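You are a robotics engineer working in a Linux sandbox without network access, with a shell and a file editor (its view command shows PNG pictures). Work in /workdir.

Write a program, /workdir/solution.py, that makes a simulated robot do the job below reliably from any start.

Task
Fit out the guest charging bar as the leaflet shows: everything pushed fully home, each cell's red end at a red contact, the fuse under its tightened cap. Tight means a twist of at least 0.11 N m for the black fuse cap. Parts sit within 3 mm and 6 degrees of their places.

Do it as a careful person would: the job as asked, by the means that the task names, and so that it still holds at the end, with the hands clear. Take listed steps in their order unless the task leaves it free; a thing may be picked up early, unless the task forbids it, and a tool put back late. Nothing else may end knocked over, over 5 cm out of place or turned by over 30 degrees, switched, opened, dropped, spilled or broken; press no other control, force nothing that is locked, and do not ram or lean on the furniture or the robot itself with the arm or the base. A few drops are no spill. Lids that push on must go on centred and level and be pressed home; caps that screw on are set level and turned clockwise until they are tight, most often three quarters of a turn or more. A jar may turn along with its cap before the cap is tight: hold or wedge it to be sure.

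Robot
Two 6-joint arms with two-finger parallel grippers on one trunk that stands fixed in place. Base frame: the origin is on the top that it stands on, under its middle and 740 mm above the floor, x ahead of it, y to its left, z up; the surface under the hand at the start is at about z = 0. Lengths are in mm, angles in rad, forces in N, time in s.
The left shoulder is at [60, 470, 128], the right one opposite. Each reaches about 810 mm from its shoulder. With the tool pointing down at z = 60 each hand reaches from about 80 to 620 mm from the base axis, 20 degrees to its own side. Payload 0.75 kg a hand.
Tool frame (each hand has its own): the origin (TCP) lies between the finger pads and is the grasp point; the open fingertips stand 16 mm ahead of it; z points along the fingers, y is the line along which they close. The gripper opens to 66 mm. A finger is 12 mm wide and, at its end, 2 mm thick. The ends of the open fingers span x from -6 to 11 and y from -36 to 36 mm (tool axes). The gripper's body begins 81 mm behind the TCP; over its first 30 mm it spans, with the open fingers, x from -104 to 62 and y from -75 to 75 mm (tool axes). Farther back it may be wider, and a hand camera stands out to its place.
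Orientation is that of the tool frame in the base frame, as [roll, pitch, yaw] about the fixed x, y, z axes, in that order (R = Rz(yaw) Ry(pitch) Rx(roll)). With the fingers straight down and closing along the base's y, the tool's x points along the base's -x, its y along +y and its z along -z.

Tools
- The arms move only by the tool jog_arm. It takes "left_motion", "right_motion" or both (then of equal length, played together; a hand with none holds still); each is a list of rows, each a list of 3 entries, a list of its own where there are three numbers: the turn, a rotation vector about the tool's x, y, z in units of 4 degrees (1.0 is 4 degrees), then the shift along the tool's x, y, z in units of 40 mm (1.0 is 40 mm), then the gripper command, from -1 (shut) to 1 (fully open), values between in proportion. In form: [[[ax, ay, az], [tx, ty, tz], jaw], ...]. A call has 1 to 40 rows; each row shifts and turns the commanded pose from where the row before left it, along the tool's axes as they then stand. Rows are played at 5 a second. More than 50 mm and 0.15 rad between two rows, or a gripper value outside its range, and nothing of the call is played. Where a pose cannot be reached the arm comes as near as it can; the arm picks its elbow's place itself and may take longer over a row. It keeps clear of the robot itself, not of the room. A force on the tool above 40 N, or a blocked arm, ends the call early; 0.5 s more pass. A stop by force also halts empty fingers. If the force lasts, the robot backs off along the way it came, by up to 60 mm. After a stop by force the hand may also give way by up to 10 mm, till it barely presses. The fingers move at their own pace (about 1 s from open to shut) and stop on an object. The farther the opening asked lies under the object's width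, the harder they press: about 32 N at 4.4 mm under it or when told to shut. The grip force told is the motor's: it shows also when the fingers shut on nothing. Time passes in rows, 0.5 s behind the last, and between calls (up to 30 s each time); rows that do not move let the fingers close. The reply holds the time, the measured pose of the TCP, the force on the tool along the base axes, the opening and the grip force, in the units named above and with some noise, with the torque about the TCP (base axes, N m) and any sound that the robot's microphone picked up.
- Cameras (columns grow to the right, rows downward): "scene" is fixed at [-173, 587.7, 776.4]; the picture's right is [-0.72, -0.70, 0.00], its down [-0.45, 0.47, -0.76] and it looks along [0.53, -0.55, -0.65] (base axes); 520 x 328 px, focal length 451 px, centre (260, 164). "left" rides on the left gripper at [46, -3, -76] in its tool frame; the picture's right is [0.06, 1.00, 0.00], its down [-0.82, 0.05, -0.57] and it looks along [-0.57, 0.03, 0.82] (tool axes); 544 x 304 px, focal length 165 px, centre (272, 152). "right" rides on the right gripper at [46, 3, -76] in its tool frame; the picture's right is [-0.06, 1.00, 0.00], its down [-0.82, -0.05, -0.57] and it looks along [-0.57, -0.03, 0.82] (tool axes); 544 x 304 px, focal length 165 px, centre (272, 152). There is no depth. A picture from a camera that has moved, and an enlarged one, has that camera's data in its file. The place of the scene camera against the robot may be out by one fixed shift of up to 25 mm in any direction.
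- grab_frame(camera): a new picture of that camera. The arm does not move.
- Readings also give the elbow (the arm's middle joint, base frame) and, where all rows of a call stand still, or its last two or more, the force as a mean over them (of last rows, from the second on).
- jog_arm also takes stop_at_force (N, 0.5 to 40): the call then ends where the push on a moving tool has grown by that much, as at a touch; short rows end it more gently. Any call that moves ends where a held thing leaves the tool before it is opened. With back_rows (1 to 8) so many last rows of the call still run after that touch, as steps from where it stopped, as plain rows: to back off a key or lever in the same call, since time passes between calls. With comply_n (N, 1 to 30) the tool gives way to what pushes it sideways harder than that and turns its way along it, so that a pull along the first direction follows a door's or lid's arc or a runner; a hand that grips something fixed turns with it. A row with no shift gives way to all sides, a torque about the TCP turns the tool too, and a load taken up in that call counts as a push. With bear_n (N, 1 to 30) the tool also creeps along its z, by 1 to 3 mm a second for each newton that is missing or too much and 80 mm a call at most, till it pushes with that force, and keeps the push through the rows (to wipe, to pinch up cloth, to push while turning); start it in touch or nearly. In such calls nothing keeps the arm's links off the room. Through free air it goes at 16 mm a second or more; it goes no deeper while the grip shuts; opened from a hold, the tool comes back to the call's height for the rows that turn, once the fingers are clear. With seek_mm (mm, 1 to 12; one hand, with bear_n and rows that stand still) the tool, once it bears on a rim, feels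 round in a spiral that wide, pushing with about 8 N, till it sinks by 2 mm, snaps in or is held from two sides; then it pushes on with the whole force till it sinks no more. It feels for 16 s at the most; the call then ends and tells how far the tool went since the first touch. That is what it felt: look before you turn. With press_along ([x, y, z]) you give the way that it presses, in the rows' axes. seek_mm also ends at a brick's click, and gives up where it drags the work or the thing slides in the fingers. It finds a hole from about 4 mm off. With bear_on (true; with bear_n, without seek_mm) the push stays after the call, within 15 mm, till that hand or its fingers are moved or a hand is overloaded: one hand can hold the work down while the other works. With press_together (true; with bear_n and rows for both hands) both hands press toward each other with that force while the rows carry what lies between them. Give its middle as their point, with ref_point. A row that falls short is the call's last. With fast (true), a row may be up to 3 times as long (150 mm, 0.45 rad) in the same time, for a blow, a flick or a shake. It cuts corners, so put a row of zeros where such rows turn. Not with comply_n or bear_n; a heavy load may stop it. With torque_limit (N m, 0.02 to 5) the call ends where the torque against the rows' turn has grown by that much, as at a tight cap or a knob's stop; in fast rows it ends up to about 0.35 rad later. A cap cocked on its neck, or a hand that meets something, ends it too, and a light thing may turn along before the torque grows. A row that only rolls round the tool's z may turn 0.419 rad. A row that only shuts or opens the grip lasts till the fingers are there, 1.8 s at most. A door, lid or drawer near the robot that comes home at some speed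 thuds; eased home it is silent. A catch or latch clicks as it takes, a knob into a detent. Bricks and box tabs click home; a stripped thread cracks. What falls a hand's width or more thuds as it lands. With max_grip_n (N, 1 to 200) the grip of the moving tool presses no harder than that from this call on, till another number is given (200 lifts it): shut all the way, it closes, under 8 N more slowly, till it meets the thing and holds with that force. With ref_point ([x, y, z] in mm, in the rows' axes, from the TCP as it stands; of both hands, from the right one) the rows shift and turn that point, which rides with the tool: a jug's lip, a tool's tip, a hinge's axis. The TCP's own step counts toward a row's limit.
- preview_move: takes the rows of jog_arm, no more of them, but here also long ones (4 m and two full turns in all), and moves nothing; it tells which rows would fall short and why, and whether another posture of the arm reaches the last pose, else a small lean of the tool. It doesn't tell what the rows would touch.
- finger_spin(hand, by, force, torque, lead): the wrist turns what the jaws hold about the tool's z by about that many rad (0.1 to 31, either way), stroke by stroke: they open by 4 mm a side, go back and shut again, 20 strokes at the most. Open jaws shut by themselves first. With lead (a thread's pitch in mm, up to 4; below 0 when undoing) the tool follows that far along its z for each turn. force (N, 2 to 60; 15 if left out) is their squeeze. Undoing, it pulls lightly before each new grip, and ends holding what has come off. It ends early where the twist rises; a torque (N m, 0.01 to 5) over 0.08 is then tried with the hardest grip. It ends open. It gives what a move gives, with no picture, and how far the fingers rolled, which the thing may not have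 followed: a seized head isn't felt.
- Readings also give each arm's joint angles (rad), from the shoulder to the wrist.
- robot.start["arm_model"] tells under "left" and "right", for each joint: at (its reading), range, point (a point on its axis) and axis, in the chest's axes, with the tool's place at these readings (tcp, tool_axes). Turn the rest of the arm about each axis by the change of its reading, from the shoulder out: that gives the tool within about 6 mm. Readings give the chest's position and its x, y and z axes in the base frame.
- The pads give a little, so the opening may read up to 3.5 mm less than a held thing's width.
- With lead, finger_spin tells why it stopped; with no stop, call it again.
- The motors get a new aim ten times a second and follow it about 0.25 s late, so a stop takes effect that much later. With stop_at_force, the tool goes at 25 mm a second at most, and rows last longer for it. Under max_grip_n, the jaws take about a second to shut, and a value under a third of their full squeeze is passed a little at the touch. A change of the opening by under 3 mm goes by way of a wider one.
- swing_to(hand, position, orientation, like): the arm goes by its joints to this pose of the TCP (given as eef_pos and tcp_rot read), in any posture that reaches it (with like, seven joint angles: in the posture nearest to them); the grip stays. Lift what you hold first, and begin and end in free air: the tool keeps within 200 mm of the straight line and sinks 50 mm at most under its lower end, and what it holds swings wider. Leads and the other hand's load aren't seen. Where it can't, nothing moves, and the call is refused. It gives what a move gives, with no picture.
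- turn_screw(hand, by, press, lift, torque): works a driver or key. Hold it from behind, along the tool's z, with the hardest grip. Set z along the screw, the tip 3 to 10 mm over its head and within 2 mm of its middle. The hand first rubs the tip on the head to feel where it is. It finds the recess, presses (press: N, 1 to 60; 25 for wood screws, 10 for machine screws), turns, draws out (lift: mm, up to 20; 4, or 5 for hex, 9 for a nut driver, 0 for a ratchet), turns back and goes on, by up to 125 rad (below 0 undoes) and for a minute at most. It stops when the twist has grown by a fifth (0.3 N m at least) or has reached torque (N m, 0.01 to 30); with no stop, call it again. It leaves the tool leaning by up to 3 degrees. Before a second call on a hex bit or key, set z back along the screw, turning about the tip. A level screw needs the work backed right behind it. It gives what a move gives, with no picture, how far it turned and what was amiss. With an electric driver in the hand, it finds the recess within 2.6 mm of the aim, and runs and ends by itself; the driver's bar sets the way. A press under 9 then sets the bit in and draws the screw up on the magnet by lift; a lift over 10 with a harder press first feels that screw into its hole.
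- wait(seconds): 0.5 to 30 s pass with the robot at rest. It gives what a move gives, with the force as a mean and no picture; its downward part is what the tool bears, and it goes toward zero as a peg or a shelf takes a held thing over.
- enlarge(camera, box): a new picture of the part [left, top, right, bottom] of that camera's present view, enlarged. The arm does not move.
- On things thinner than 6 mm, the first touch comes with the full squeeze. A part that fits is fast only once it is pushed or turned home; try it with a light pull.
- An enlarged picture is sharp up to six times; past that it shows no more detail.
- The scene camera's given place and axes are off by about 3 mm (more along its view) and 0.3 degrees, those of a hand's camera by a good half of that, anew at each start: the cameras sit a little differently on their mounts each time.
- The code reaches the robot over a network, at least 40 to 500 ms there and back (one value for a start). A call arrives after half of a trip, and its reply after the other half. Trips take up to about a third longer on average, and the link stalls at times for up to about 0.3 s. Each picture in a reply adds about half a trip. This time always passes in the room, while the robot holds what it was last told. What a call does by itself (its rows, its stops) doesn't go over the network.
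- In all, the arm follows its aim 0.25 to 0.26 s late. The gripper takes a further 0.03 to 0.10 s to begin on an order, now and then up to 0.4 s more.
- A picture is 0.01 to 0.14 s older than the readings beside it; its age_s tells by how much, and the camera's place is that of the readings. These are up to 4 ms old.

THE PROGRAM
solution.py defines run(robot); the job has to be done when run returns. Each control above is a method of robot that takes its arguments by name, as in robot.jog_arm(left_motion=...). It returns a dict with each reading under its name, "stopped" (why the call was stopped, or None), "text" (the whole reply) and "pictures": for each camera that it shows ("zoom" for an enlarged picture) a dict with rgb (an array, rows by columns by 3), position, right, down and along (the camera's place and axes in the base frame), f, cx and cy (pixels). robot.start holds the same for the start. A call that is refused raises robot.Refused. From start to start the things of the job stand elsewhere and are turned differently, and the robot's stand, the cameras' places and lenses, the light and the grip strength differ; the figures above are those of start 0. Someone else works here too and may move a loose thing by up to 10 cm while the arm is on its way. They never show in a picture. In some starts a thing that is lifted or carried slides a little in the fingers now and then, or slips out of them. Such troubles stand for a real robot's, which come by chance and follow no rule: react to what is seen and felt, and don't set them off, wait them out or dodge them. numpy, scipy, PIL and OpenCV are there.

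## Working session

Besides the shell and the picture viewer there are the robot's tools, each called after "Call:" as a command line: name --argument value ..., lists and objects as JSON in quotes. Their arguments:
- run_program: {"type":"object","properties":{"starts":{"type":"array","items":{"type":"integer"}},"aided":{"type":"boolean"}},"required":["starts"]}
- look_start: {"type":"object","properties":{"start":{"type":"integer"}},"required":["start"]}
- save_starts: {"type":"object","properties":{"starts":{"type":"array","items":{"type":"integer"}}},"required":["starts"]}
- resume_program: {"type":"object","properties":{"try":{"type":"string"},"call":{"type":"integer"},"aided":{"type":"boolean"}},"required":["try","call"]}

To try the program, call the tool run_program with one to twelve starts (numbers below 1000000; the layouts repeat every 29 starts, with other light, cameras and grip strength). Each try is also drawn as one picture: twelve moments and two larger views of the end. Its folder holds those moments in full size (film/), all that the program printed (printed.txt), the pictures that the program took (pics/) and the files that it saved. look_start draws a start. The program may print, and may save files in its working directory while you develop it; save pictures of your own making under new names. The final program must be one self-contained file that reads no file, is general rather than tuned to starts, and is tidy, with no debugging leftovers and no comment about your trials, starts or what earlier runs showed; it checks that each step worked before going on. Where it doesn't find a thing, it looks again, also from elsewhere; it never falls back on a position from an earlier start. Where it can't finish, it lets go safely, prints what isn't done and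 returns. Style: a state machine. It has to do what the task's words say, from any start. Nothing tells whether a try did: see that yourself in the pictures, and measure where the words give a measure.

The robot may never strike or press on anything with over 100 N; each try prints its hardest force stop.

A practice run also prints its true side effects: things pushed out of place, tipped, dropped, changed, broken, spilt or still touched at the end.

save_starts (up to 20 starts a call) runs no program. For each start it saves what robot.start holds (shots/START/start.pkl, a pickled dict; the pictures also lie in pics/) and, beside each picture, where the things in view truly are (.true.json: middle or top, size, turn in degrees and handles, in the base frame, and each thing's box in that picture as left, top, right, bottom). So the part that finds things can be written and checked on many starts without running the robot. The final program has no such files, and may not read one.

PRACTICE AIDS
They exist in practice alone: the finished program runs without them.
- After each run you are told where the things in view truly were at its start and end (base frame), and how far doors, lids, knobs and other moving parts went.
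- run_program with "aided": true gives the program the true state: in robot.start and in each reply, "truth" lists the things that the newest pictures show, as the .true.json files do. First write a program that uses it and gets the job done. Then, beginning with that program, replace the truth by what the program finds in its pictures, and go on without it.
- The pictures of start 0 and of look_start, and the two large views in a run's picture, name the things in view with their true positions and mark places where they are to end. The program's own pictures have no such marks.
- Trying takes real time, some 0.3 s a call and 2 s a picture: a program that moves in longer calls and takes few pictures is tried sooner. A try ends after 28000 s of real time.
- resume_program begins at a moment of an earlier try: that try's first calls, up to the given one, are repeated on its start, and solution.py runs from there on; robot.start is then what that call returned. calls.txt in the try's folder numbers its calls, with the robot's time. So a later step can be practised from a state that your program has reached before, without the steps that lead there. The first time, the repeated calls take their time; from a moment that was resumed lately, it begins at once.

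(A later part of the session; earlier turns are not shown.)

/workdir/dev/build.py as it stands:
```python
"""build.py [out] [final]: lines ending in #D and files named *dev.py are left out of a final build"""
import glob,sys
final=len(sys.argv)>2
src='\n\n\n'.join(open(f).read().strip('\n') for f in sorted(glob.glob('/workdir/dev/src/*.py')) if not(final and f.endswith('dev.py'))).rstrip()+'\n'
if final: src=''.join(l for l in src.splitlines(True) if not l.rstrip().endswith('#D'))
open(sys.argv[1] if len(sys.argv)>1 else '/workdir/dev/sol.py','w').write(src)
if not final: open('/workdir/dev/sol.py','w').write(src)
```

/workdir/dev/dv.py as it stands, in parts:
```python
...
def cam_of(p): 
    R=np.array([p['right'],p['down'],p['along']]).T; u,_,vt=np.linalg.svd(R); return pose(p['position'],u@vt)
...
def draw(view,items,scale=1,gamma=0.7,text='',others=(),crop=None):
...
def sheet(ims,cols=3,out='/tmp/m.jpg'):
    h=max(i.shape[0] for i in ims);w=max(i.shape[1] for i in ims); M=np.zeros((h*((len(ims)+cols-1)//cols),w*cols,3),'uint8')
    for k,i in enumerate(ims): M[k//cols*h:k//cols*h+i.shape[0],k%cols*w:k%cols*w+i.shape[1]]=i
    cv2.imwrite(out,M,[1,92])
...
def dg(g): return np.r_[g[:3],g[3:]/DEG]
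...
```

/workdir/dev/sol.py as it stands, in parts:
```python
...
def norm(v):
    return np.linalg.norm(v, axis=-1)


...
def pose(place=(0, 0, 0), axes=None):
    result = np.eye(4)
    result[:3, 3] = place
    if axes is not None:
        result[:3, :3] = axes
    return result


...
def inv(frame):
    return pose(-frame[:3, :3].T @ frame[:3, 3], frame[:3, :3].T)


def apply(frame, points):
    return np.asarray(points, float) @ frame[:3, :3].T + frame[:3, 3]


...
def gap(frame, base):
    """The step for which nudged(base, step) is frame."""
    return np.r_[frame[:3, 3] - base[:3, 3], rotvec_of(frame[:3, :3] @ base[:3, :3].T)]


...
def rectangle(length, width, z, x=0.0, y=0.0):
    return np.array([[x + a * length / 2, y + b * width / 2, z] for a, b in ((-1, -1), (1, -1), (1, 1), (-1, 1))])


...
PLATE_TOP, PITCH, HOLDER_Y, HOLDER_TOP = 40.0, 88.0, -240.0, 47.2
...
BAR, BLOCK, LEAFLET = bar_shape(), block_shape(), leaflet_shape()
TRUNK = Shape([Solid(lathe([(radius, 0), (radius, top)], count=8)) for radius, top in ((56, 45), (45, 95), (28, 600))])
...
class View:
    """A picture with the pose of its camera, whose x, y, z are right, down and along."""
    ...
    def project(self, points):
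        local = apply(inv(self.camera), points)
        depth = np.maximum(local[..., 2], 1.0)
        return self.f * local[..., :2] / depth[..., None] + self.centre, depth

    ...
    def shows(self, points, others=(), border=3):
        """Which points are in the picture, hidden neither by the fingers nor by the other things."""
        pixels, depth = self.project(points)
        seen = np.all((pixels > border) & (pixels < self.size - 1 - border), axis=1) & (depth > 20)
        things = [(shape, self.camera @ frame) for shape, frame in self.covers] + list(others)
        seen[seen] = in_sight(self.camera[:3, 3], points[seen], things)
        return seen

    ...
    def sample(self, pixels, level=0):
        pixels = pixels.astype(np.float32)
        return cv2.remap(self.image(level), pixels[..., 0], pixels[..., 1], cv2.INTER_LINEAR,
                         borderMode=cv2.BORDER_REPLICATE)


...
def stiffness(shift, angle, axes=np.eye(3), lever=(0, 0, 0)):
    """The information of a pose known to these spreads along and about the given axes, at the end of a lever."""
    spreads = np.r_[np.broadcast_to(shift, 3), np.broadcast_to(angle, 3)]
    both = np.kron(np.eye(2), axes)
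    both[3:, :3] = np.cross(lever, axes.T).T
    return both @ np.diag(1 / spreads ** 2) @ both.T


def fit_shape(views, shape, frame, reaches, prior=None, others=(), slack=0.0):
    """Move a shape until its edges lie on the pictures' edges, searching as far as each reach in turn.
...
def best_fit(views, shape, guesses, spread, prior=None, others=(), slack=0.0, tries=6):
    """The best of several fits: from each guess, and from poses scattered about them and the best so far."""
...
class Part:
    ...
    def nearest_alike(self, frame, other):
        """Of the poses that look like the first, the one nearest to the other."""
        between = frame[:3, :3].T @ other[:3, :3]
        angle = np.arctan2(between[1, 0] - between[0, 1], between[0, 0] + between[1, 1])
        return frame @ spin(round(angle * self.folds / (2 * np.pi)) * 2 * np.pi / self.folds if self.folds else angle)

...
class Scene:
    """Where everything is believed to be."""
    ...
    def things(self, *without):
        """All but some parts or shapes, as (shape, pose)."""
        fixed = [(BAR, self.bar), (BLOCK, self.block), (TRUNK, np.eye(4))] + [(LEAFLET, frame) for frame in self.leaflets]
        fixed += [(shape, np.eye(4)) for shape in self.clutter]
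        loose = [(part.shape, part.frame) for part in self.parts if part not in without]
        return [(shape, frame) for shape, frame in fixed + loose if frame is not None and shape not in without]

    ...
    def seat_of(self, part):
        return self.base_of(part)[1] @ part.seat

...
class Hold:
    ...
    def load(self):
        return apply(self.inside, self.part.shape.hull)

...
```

View /workdir/runs/038_start382/film.png

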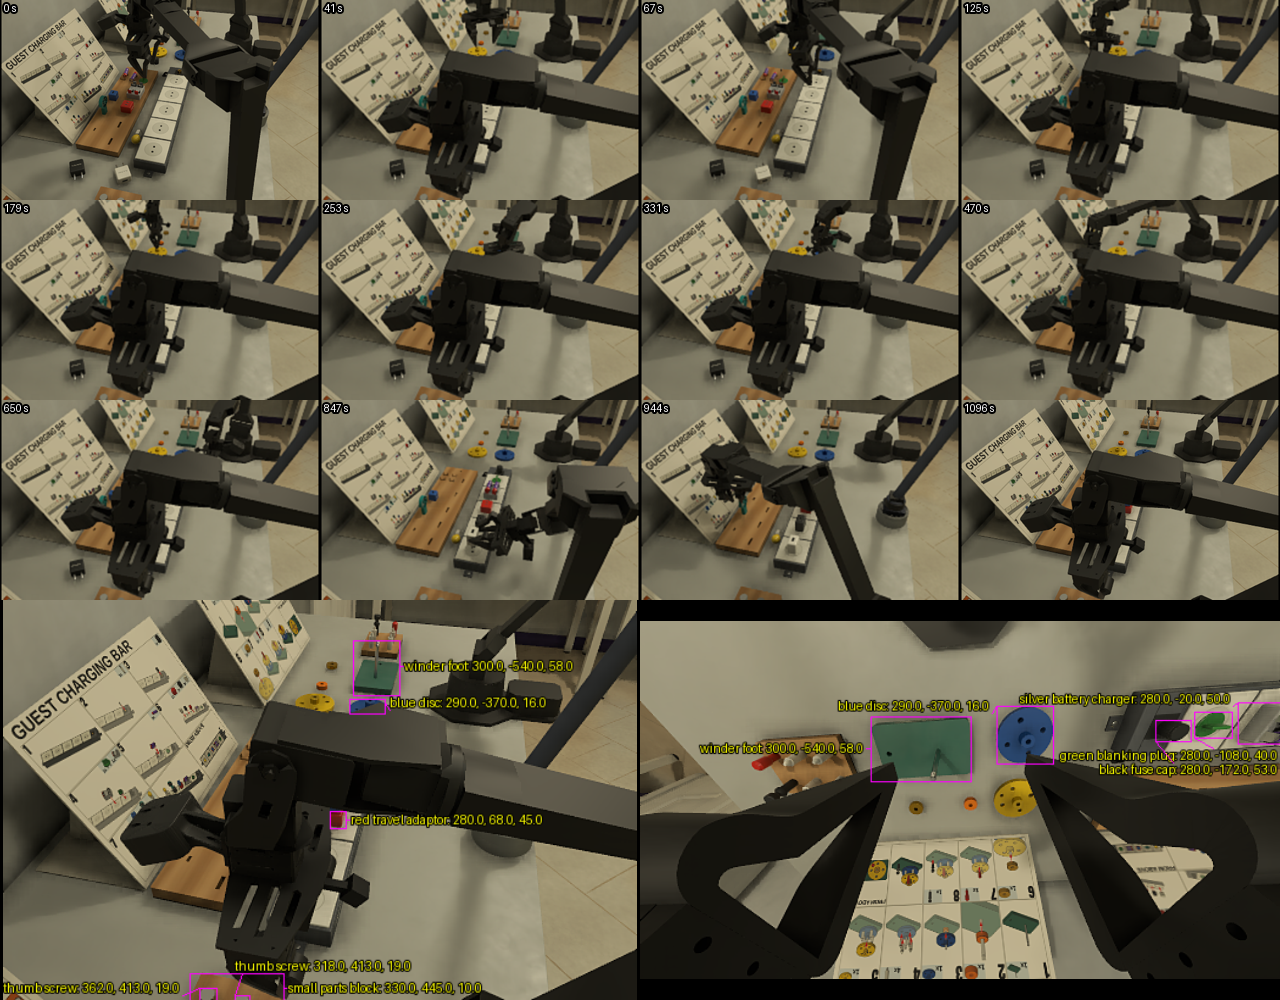

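```bash
cd /workdir/dev; cat last.py; cat strip.py; ls ../runs/038_start384 ../runs/038_start384/film; ls ../runs/038_start384/pics | tail -30; ls ../runs/038_start382/pics | tail -12; tail -60 ../runs/038_start384/calls.txt | cut -c1-200
```

```text
"""last.py RUN first count : the last three pictures of each try"""
import sys,glob,cv2,numpy as np
fs=sorted(glob.glob(f'../runs/{sys.argv[1]}_start*'))[int(sys.argv[2]):][:int(sys.argv[3])]
rows=[]
for f in fs:
    ps=sorted(glob.glob(f+'/pics/*_zoom.png'),key=lambda p:int(p.split('/')[-1].split('_')[0]))[-3:]
    r=[]
    for p in ps:
        im=cv2.resize(cv2.imread(p),(544,304)); cv2.putText(im,f.split('/')[-1]+' '+p.split('/')[-1][:3],(4,14),0,0.5,(0,255,255),1); r.append(im)
    rows.append(np.hstack(r))
cv2.imwrite(sys.argv[4] if len(sys.argv)>4 else '/tmp/m.jpg',np.vstack(rows),[1,88])
"""strip.py OUT cols width FOLDER:a-b ... : the program's pictures by number"""
import sys,glob,cv2,numpy as np
out,cols,w=sys.argv[1],int(sys.argv[2]),int(sys.argv[3]); ims=[]
for a in sys.argv[4:]:
    f,r=a.split(':'); lo,hi=map(int,r.split('-'))
    for p in sorted(glob.glob(f'../runs/{f}/pics/*_zoom.png')):
        n=int(p.split('/')[-1].split('_')[0])
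        if lo<=n<=hi:
            im=cv2.resize(cv2.imread(p),(w,w*304//544),interpolation=cv2.INTER_AREA); cv2.putText(im,f'{f[-3:]} {n}',(4,14),0,0.5,(0,255,255),1); ims.append(im)
while len(ims)%cols: ims.append(ims[0]*0)
cv2.imwrite(out,np.vstack([np.hstack(ims[i:i+cols]) for i in range(0,len(ims),cols)]),[1,88])
../runs/038_start384:
calls.txt
film
film.png
pics
printed.txt
solution.py

../runs/038_start384/film:
00_0s.png
01_45s.png
02_105s.png
03_135s.png
04_195s.png
05_291s.png
06_415s.png
07_570s.png
08_792s.png
09_928s.png
10_1085s.png
11_1268s.png
626_zoom.json
626_zoom.png
630_zoom.json
630_zoom.png
632_zoom.json
632_zoom.png
641_zoom.json
641_zoom.png
647_zoom.json
647_zoom.png
649_zoom.json
649_zoom.png
653_zoom.json
653_zoom.png
655_zoom.json
655_zoom.png
664_zoom.json
664_zoom.png
666_zoom.json
666_zoom.png
671_zoom.json
671_zoom.png
677_zoom.json
677_zoom.png
679_zoom.json
679_zoom.png
681_zoom.json
681_zoom.png
684_zoom.json
684_zoom.png
535_zoom.json
535_zoom.png
541_zoom.json
541_zoom.png
543_zoom.json
543_zoom.png
545_zoom.json
545_zoom.png
547_zoom.json
547_zoom.png
550_zoom.json
550_zoom.png
572 1152.1 s jog_arm
573 1152.3 s enlarge
574 1157.8 s jog_arm
575 1164.1 s jog_arm
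576 1171.0 s jog_arm
577 1171.2 s enlarge
578 1173.5 s jog_arm
579 1173.7 s enlarge
580 1175.6 s jog_arm
581 1177.3 s jog_arm
582 1178.6 s jog_arm
583 1179.9 s jog_arm
584 1181.6 s jog_arm
585 1182.7 s jog_arm
586 1185.2 s jog_arm
587 1187.1 s jog_arm
588 1187.3 s enlarge
589 1189.8 s jog_arm
590 1191.7 s jog_arm
591 1193.9 s jog_arm
592 1196.6 s jog_arm
593 1197.7 s jog_arm
594 1197.9 s enlarge
595 1200.4 s jog_arm
596 1200.6 s enlarge
597 1205.2 s jog_arm
598 1207.7 s jog_arm
599 1207.9 s enlarge
600 1210.0 s jog_arm
601 1210.2 s enlarge
602 1212.1 s jog_arm
603 1213.8 s jog_arm
604 1215.1 s jog_arm
605 1216.4 s jog_arm
606 1218.5 s jog_arm
607 1219.6 s jog_arm
608 1222.1 s jog_arm
609 1229.2 s jog_arm
610 1229.4 s enlarge
611 1232.0 s jog_arm
612 1232.2 s enlarge
613 1233.7 s jog_arm
614 1235.0 s jog_arm
615 1236.3 s jog_arm
616 1238.2 s jog_arm
617 1238.4 s enlarge
618 1241.0 s jog_arm
619 1242.5 s jog_arm
620 1243.8 s jog_arm
621 1245.1 s jog_arm
622 1247.8 s jog_arm
623 1248.0 s enlarge
624 1251.1 s jog_arm
625 1251.3 s enlarge
626 1254.7 s jog_arm
627 1254.9 s enlarge
628 1261.9 s jog_arm
629 1264.5 s jog_arm
630 1264.7 s enlarge
631 1267.8 s jog_arm
```

```bash
cd /workdir/dev; python3 strip.py /tmp/m.jpg 3 544 038_start382:543-550 038_start384:671-684; python3 strip.py /tmp/f.jpg 5 330 038_start382:62-112 038_start384:62-112
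```

```text
(no output)
```

View /tmp/m.jpg

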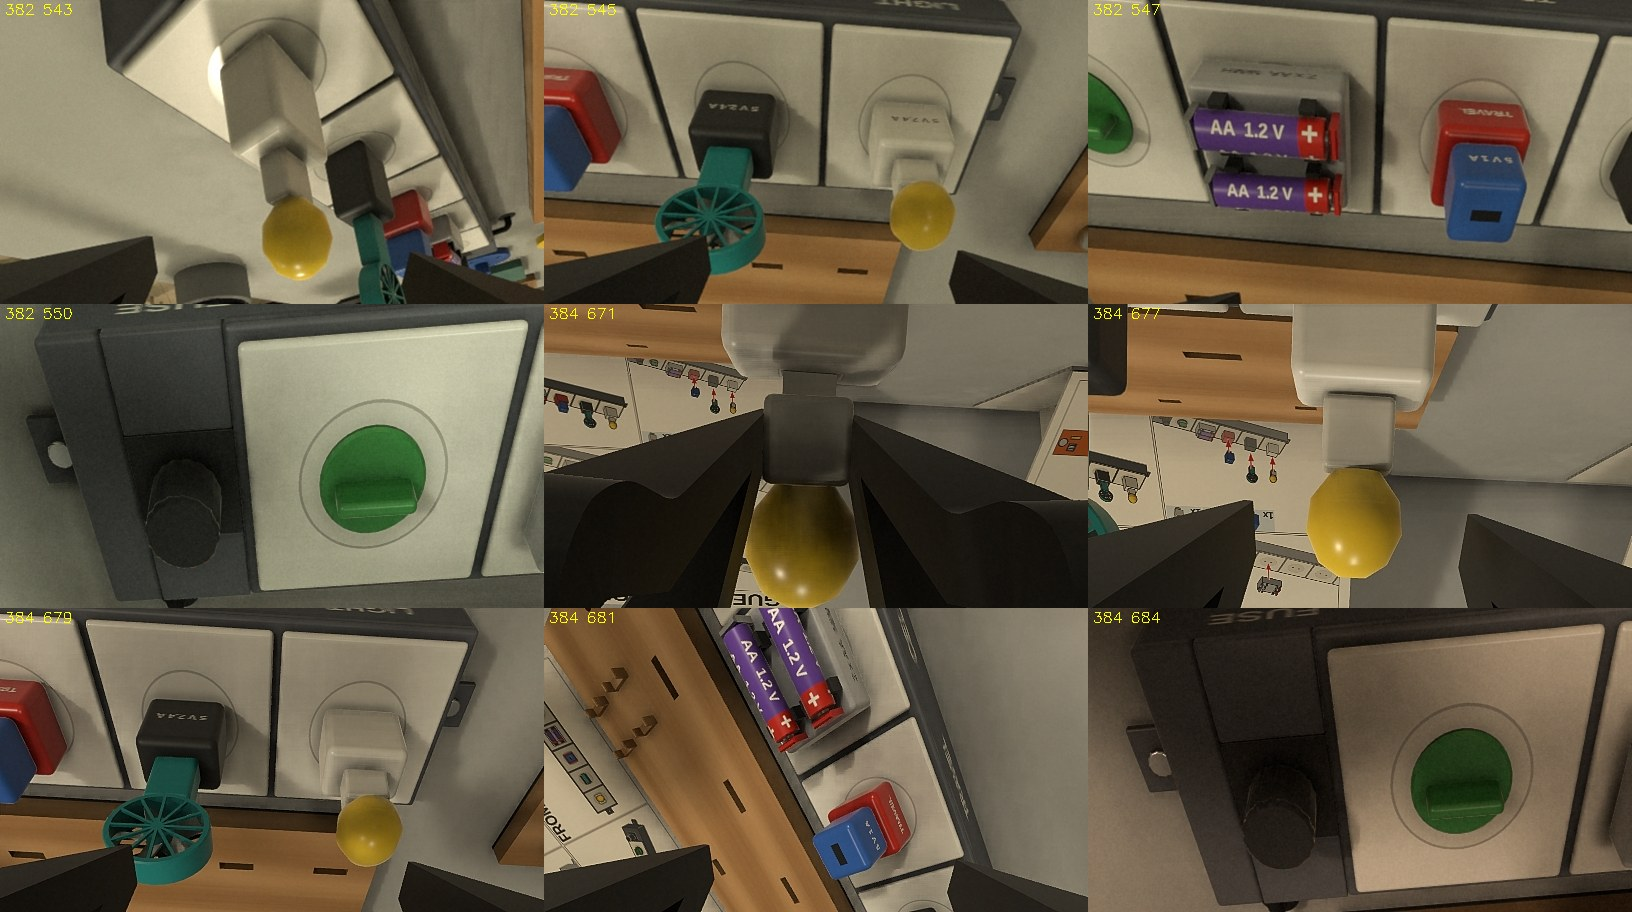

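View /tmp/f.jpg

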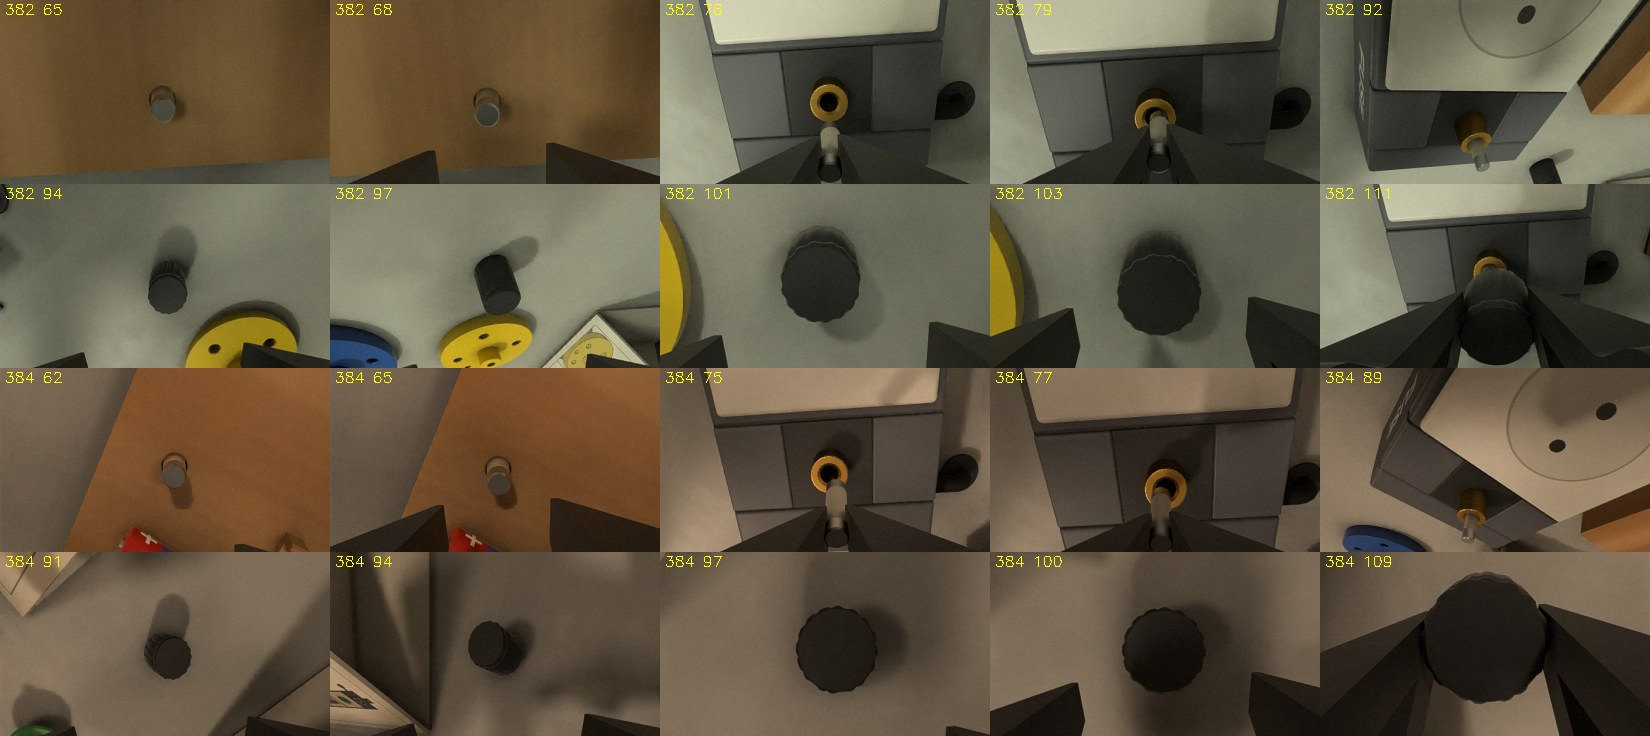

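```bash
cd /workdir/dev; cat dv.py | head -60; cat ../runs/038_start384/pics/679_zoom.json; cat ../runs/038_start384/pics/677_zoom.json; ls
```

```text
import os; os.environ['OPENBLAS_NUM_THREADS']='1'
import warnings; warnings.simplefilter("ignore")
import sys,pickle,glob,time,json; sys.path.insert(0,'/workdir/dev')
from sol import *
np.set_printoptions(precision=2,suppress=True,linewidth=200)
def cam_of(p): 
    R=np.array([p['right'],p['down'],p['along']]).T; u,_,vt=np.linalg.svd(R); return pose(p['position'],u@vt)
def tool_of(r,h): return pose(r[h+'_eef_pos'],Rotation.from_euler('xyz',r[h+'_tcp_rot']).as_matrix())
def draw(view,items,scale=1,gamma=0.7,text='',others=(),crop=None):
    im=(255*(view.rgb[...,::-1]/255.)**gamma).astype('uint8'); im=cv2.resize(im,None,fx=scale,fy=scale,interpolation=cv2.INTER_CUBIC)
    for shape,T in items:
        eye=apply(inv(T),view.camera[:3,3]); px=norm(np.clip(eye,shape.low,shape.high)-eye)/view.f
        P=apply(T,shape.outline(eye,max(px*4/scale,0.2)).points); P=P[view.shows(P,others)]
        for u in (view.project(P)[0]+0.5)*scale-0.5: cv2.circle(im,(int(round(u[0]*8)),int(round(u[1]*8))),5,(255,255,0) if shape.solids[0].colour not in('teal','blue','green') else (255,0,255),-1,cv2.LINE_AA,3)
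    if crop is not None:
        c=(view.project(apply(items[0][1],items[0][0].centre))[0]*scale); im=cv2.getRectSubPix(im,(crop,crop),(float(int(c[0]))+.5,float(int(c[1]))+.5))
    cv2.putText(im,text,(3,14),0,0.45,(0,255,255),1,cv2.LINE_AA)
    return im
def sheet(ims,cols=3,out='/tmp/m.jpg'):
    h=max(i.shape[0] for i in ims);w=max(i.shape[1] for i in ims); M=np.zeros((h*((len(ims)+cols-1)//cols),w*cols,3),'uint8')
    for k,i in enumerate(ims): M[k//cols*h:k//cols*h+i.shape[0],k%cols*w:k%cols*w+i.shape[1]]=i
    cv2.imwrite(out,M,[1,92])
def ps(T): return np.r_[T[:3,3],Rotation.from_matrix(T[:3,:3]).as_euler('xyz')/DEG]
def dg(g): return np.r_[g[:3],g[3:]/DEG]
def fit_dims(build,P,free,items,rounds=4,reach=0.8,sig=1.0):
    """items: list of [views, T, prior|None]; bundle-adjust the named dimensions."""
    from scipy.spatial import cKDTree
    P=dict(P)
    for it in range(rounds):
        S=build(**P); pieces=S.solids+S.marks
        dS=[]
        for k in free:
            S2=build(**{**P,k:P[k]+0.01}); dS.append([(b.points-a.points)/0.01 for a,b in zip(pieces,S2.solids+S2.marks)])
        n=len(free); H=np.eye(n)/sig**2; g=np.zeros(n); sup=[]
        for item in items:
            views,T,prior=item[:3]
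            f=fit_shape(views,S,T,[reach*1.5,reach],prior); item[1]=T=f.frame; sup.append(f.support)
            A=np.zeros((6+n,6+n)); b=np.zeros(6+n); A[:6,:6]+=np.eye(6)*1e-3
            if prior is not None: A[:6,:6]+=prior[1]; b[:6]+=prior[1]@gap(prior[0],T)
            for v in views:
                sc=Scan(v,S,T,reach)
                if sc.count<6: continue
                off,m=sc.match(np.zeros(sc.count),sc.reach*0.6); J=np.zeros((sc.count,n)); pull=sc.jacobian[:,:3]@T[:3,:3]
                for o in np.unique(sc.line.owners):
                    r=np.flatnonzero(sc.line.owners==o); V=pieces[o].points
                    d=V[None]-sc.line.points[r][:,None]; t=(d*sc.line.tangents[r][:,None]).sum(-1); e=norm(d-t[...,None]*sc.line.tangents[r][:,None])
                    i=np.argmin(e+1e3*(t>0),1); j=np.argmin(e+1e3*(t<=0),1); a=np.arange(len(r)); w=(-t[a,i]/(t[a,j]-t[a,i]+1e-9))[:,None]
                    for k in range(n): J[r,k]=((dS[k][o][i]*(1-w)+dS[k][o][j]*w)*pull[r]).sum(1)
                R=np.hstack([sc.jacobian,J]); w=m*np.maximum(sc.weights,0.5); A+=R.T@(R*w[:,None]); b+=R.T@(off*w)
            K=A[6:,:6]@np.linalg.inv(A[:6,:6]); H+=A[6:,6:]-K@A[:6,6:]; g+=b[6:]-K@b[:6]
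        d=np.linalg.solve(H,g); sd=np.sqrt(np.diag(np.linalg.inv(H)))
        for k,x in zip(free,d): P[k]+=x
    print(' '.join(f'{k}={P[k]:.2f}({s:.2f})' for k,s in zip(free,sd)),'sup',np.array(sup) if len(sup)<16 else np.percentile(sup,[0,25,50,100]))
    return P
def views_of(d):
    import rec
    out=[]
    for x in rec.load(d):
        if x[0]=='put' and x[2][0]=='view':
            _,tag,pic,cam,white,cov,tool,op,items=x[2]
{"position": [165.1, 51.3, 254.6], "right": [-0.0115, 0.9996, -0.0246], "down": [0.536, 0.0269, 0.8438], "along": [0.8441, -0.0035, -0.5361], "f": 402.6, "cx": 270.8, "cy": 342.3, "age_s": 0.04}{"position": [109.6, 90.3, 135.4], "right": [0.002, 0.9997, -0.0213], "down": [-0.0928, 0.0214, 0.9954], "along": [0.9957, -0.0, 0.0928], "f": 575.5, "cx": 272.0, "cy": 342.1, "age_s": 0.043}__pycache__
build.py
cal.pkl
cal2.pkl
dv.py
ed.py
ex.py
final_026.py
final_028.py
last.py
lay.py
lint.py
models.py
part.sh
parts.pkl
rb0.py
rec.py
rect.py
resume.txt
show.py
sol.py
src
src_bak1
src_bak2
src_bak3
src_bak4
src_bak5
src_bak6
st9.py
st_chk.py
st_fuse.py
st_grip.py
st_ins.py
st_set.py
st_usb.py
strip.py
summ.sh
t_bar.py
t_cal.py
t_cell.py
t_d2.py
t_d3.py
t_dims.py
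t_f2.py
t_faces.py
t_find.py
t_fr2.py
t_fr3.py
t_fr4.py
t_fric.py
t_hold.py
t_kin.py
t_lead.py
t_lead2.py
t_lead3.py
t_leaf.py
t_loc.py
t_lop.py
t_mc.py
t_mc2.py
t_met.py
t_near.py
t_one.py
t_parts.py
t_plan.py
t_slid.py
t_slot.py
t_stable.py
t_tmp.py
t_two.py
t_x.py
tq.py
tr.py
why.py
```

View /workdir/runs/038_start384/film.png

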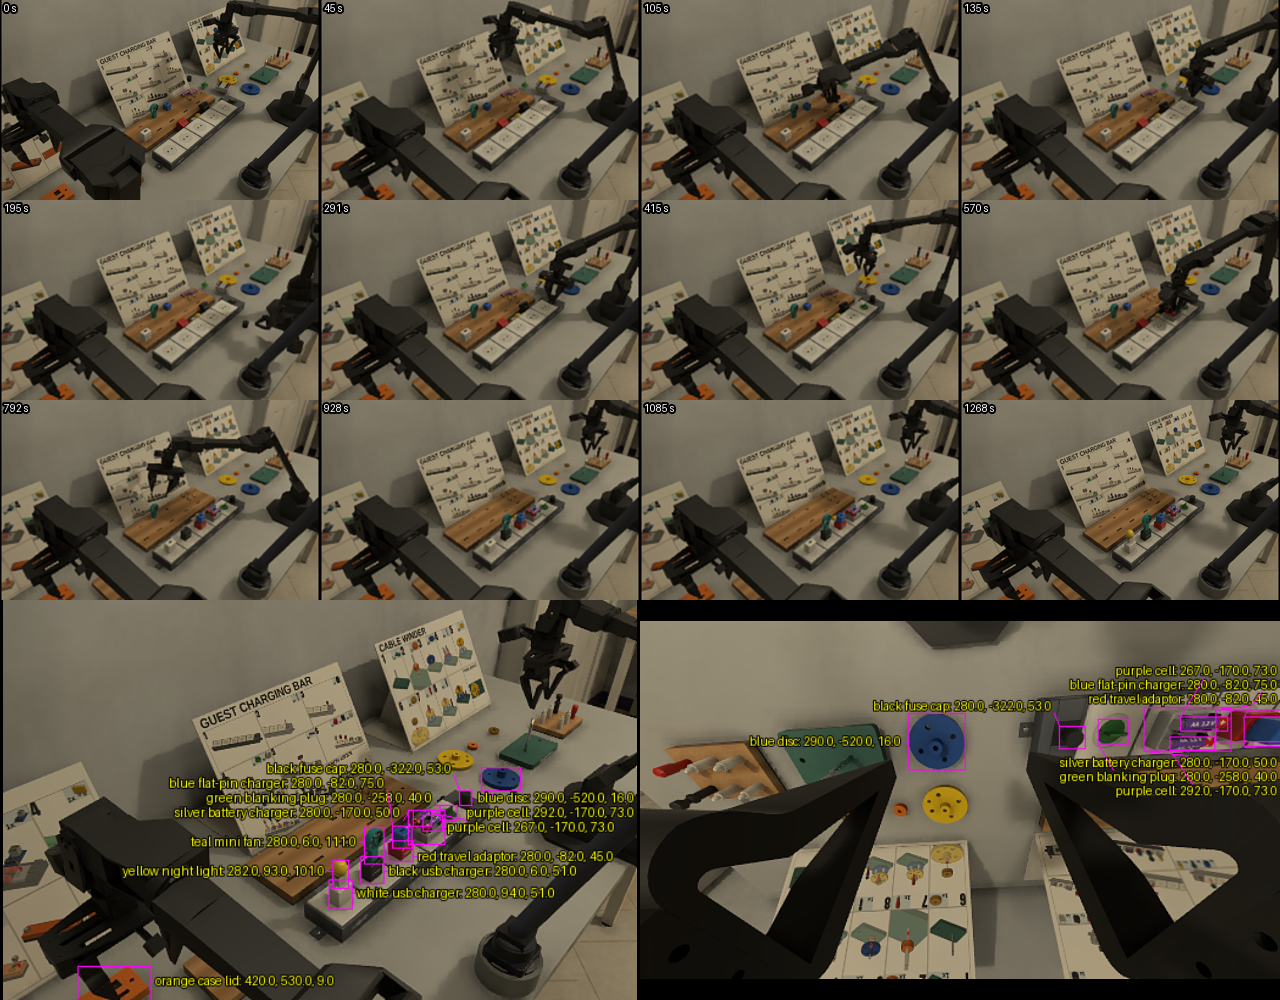

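```bash
cd /workdir/dev; python3 build.py; cat > t_lean.py <<'E'
"""t_lean.py RUN start:barx:bary ... : lean of fan and light in the last pictures"""
from dv import *
from PIL import Image
ims=[]
for a in sys.argv[2:]:
    n,bx,by=a.split(':'); f=f'../runs/{sys.argv[1]}_start{n}'
    sc=Scene(); sc.bar=pose((float(bx),float(by),0))
    for p in sc.parts: p.frame=sc.seat_of(p); p.seated=True
    files=sorted(glob.glob(f+'/pics/*_zoom.png'),key=lambda p:int(p.split('/')[-1].split('_')[0]))[-6:]
    done=False
    for fn in files[::-1]:
        pic=json.load(open(fn[:-3]+'json')); pic['rgb']=np.array(Image.open(fn).convert('RGB'))
        v=View(pic,cam_of(pic),[215.,205,180])
        if not v.shows(np.array([sc.parts[-1].middle,sc.parts[-2].middle])).all(): continue
        fit=best_fit([v],BAR,[sc.bar],25,None,sc.things(BAR,TRUNK),tries=6)
        v.camera=sc.bar@inv(fit.frame)@v.camera
        fit=fit_shape([v],BAR,sc.bar,(3,2,1,0.8),None,sc.things(BAR,TRUNK)); v.camera=sc.bar@inv(fit.frame)@v.camera
        if fit.support<0.55: continue
        plates=apply(sc.bar,np.vstack([rectangle(64,64,PLATE_TOP,y=k*PITCH) for k in range(-2,3)]))
        px=v.project(plates[v.shows(plates,sc.things(BAR,TRUNK))])[0]
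        v=View(pic,v.camera,np.percentile(v.sample(px[None])[0]*v.white,75,axis=0))
        s=f'{n} {fn[-12:-9]} bar {fit.support:.2f}'; items=[]
        for p in sc.parts[-2:]:
            seat=sc.seat_of(p)
            g=best_fit([v],p.shape,[seat],3,(seat,stiffness((0.4,0.4,0.3),0.3)),sc.things(p,TRUNK))
            o=dg(gap(p.nearest_alike(g.frame,seat)@pose(p.shape.centre),seat@pose(p.shape.centre))); items.append((p.shape,g.frame))
            s+=f' | {p.name[:6]} sup {g.support:.2f} shift {o[:3].round(1)} angle {norm(o[3:]):.1f}'
        print(s); ims.append(draw(v,items,1,text=n)); break
sheet(ims,3)
E
python3 t_lean.py 038 377:230:-32 378:230:18 379:230:-32 380:230:68 381:230:-32 382:280:68 383:280:18 384:280:-82 385:230:-82 386:230:-32 387:280:-32 388:230:18
```

```text
377 593 bar 0.88 | teal m sup 0.49 shift [ 0.2  0.9 -0.2] angle 4.1 | yellow sup 0.75 shift [ 0.8 -0.2  0.1] angle 2.0
378 527 bar 0.89 | teal m sup 0.48 shift [ 0.6  0.4 -0.3] angle 3.3 | yellow sup 0.75 shift [ 0.3 -0.1  0. ] angle 0.6
379 510 bar 0.90 | teal m sup 0.49 shift [ 0.2  0.7 -0.3] angle 2.1 | yellow sup 0.73 shift [0.3 0.  0. ] angle 1.0
380 486 bar 0.89 | teal m sup 0.49 shift [-0.   1.4 -0.3] angle 4.0 | yellow sup 0.76 shift [ 0.2  0.2 -0. ] angle 1.2
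381 635 bar 0.91 | teal m sup 0.51 shift [ 0.2 -0.2 -0.2] angle 2.8 | yellow sup 0.75 shift [ 0.6 -0.1  0.1] angle 0.9
382 545 bar 0.87 | teal m sup 0.45 shift [ 0.2  0.6 -0.3] angle 3.9 | yellow sup 0.79 shift [0.2 0.4 0. ] angle 0.6
383 522 bar 0.90 | teal m sup 0.56 shift [ 0.5  0.1 -0.3] angle 0.9 | yellow sup 0.78 shift [ 0.3 -0.8  0.1] angle 1.4
384 679 bar 0.89 | teal m sup 0.54 shift [ 0.1  0.5 -0.3] angle 2.5 | yellow sup 0.76 shift [ 2.1 -0.5  0.2] angle 4.2
385 512 bar 0.89 | teal m sup 0.50 shift [ 0.8  0.4 -0.2] angle 3.0 | yellow sup 0.77 shift [ 0.5 -0.1  0.1] angle 2.1
386 533 bar 0.84 | teal m sup 0.47 shift [ 0.1  2.1 -0.2] angle 5.1 | yellow sup 0.75 shift [0.2 0.1 0. ] angle 1.2
387 491 bar 0.85 | teal m sup 0.43 shift [-0.1  0.9 -0.4] angle 2.1 | yellow sup 0.72 shift [ 0.6 -0.4  0. ] angle 0.9
388 487 bar 0.89 | teal m sup 0.54 shift [ 0.1  0.1 -0.3] angle 3.0 | yellow sup 0.79 shift [0.4 0.2 0.1] angle 0.8
```

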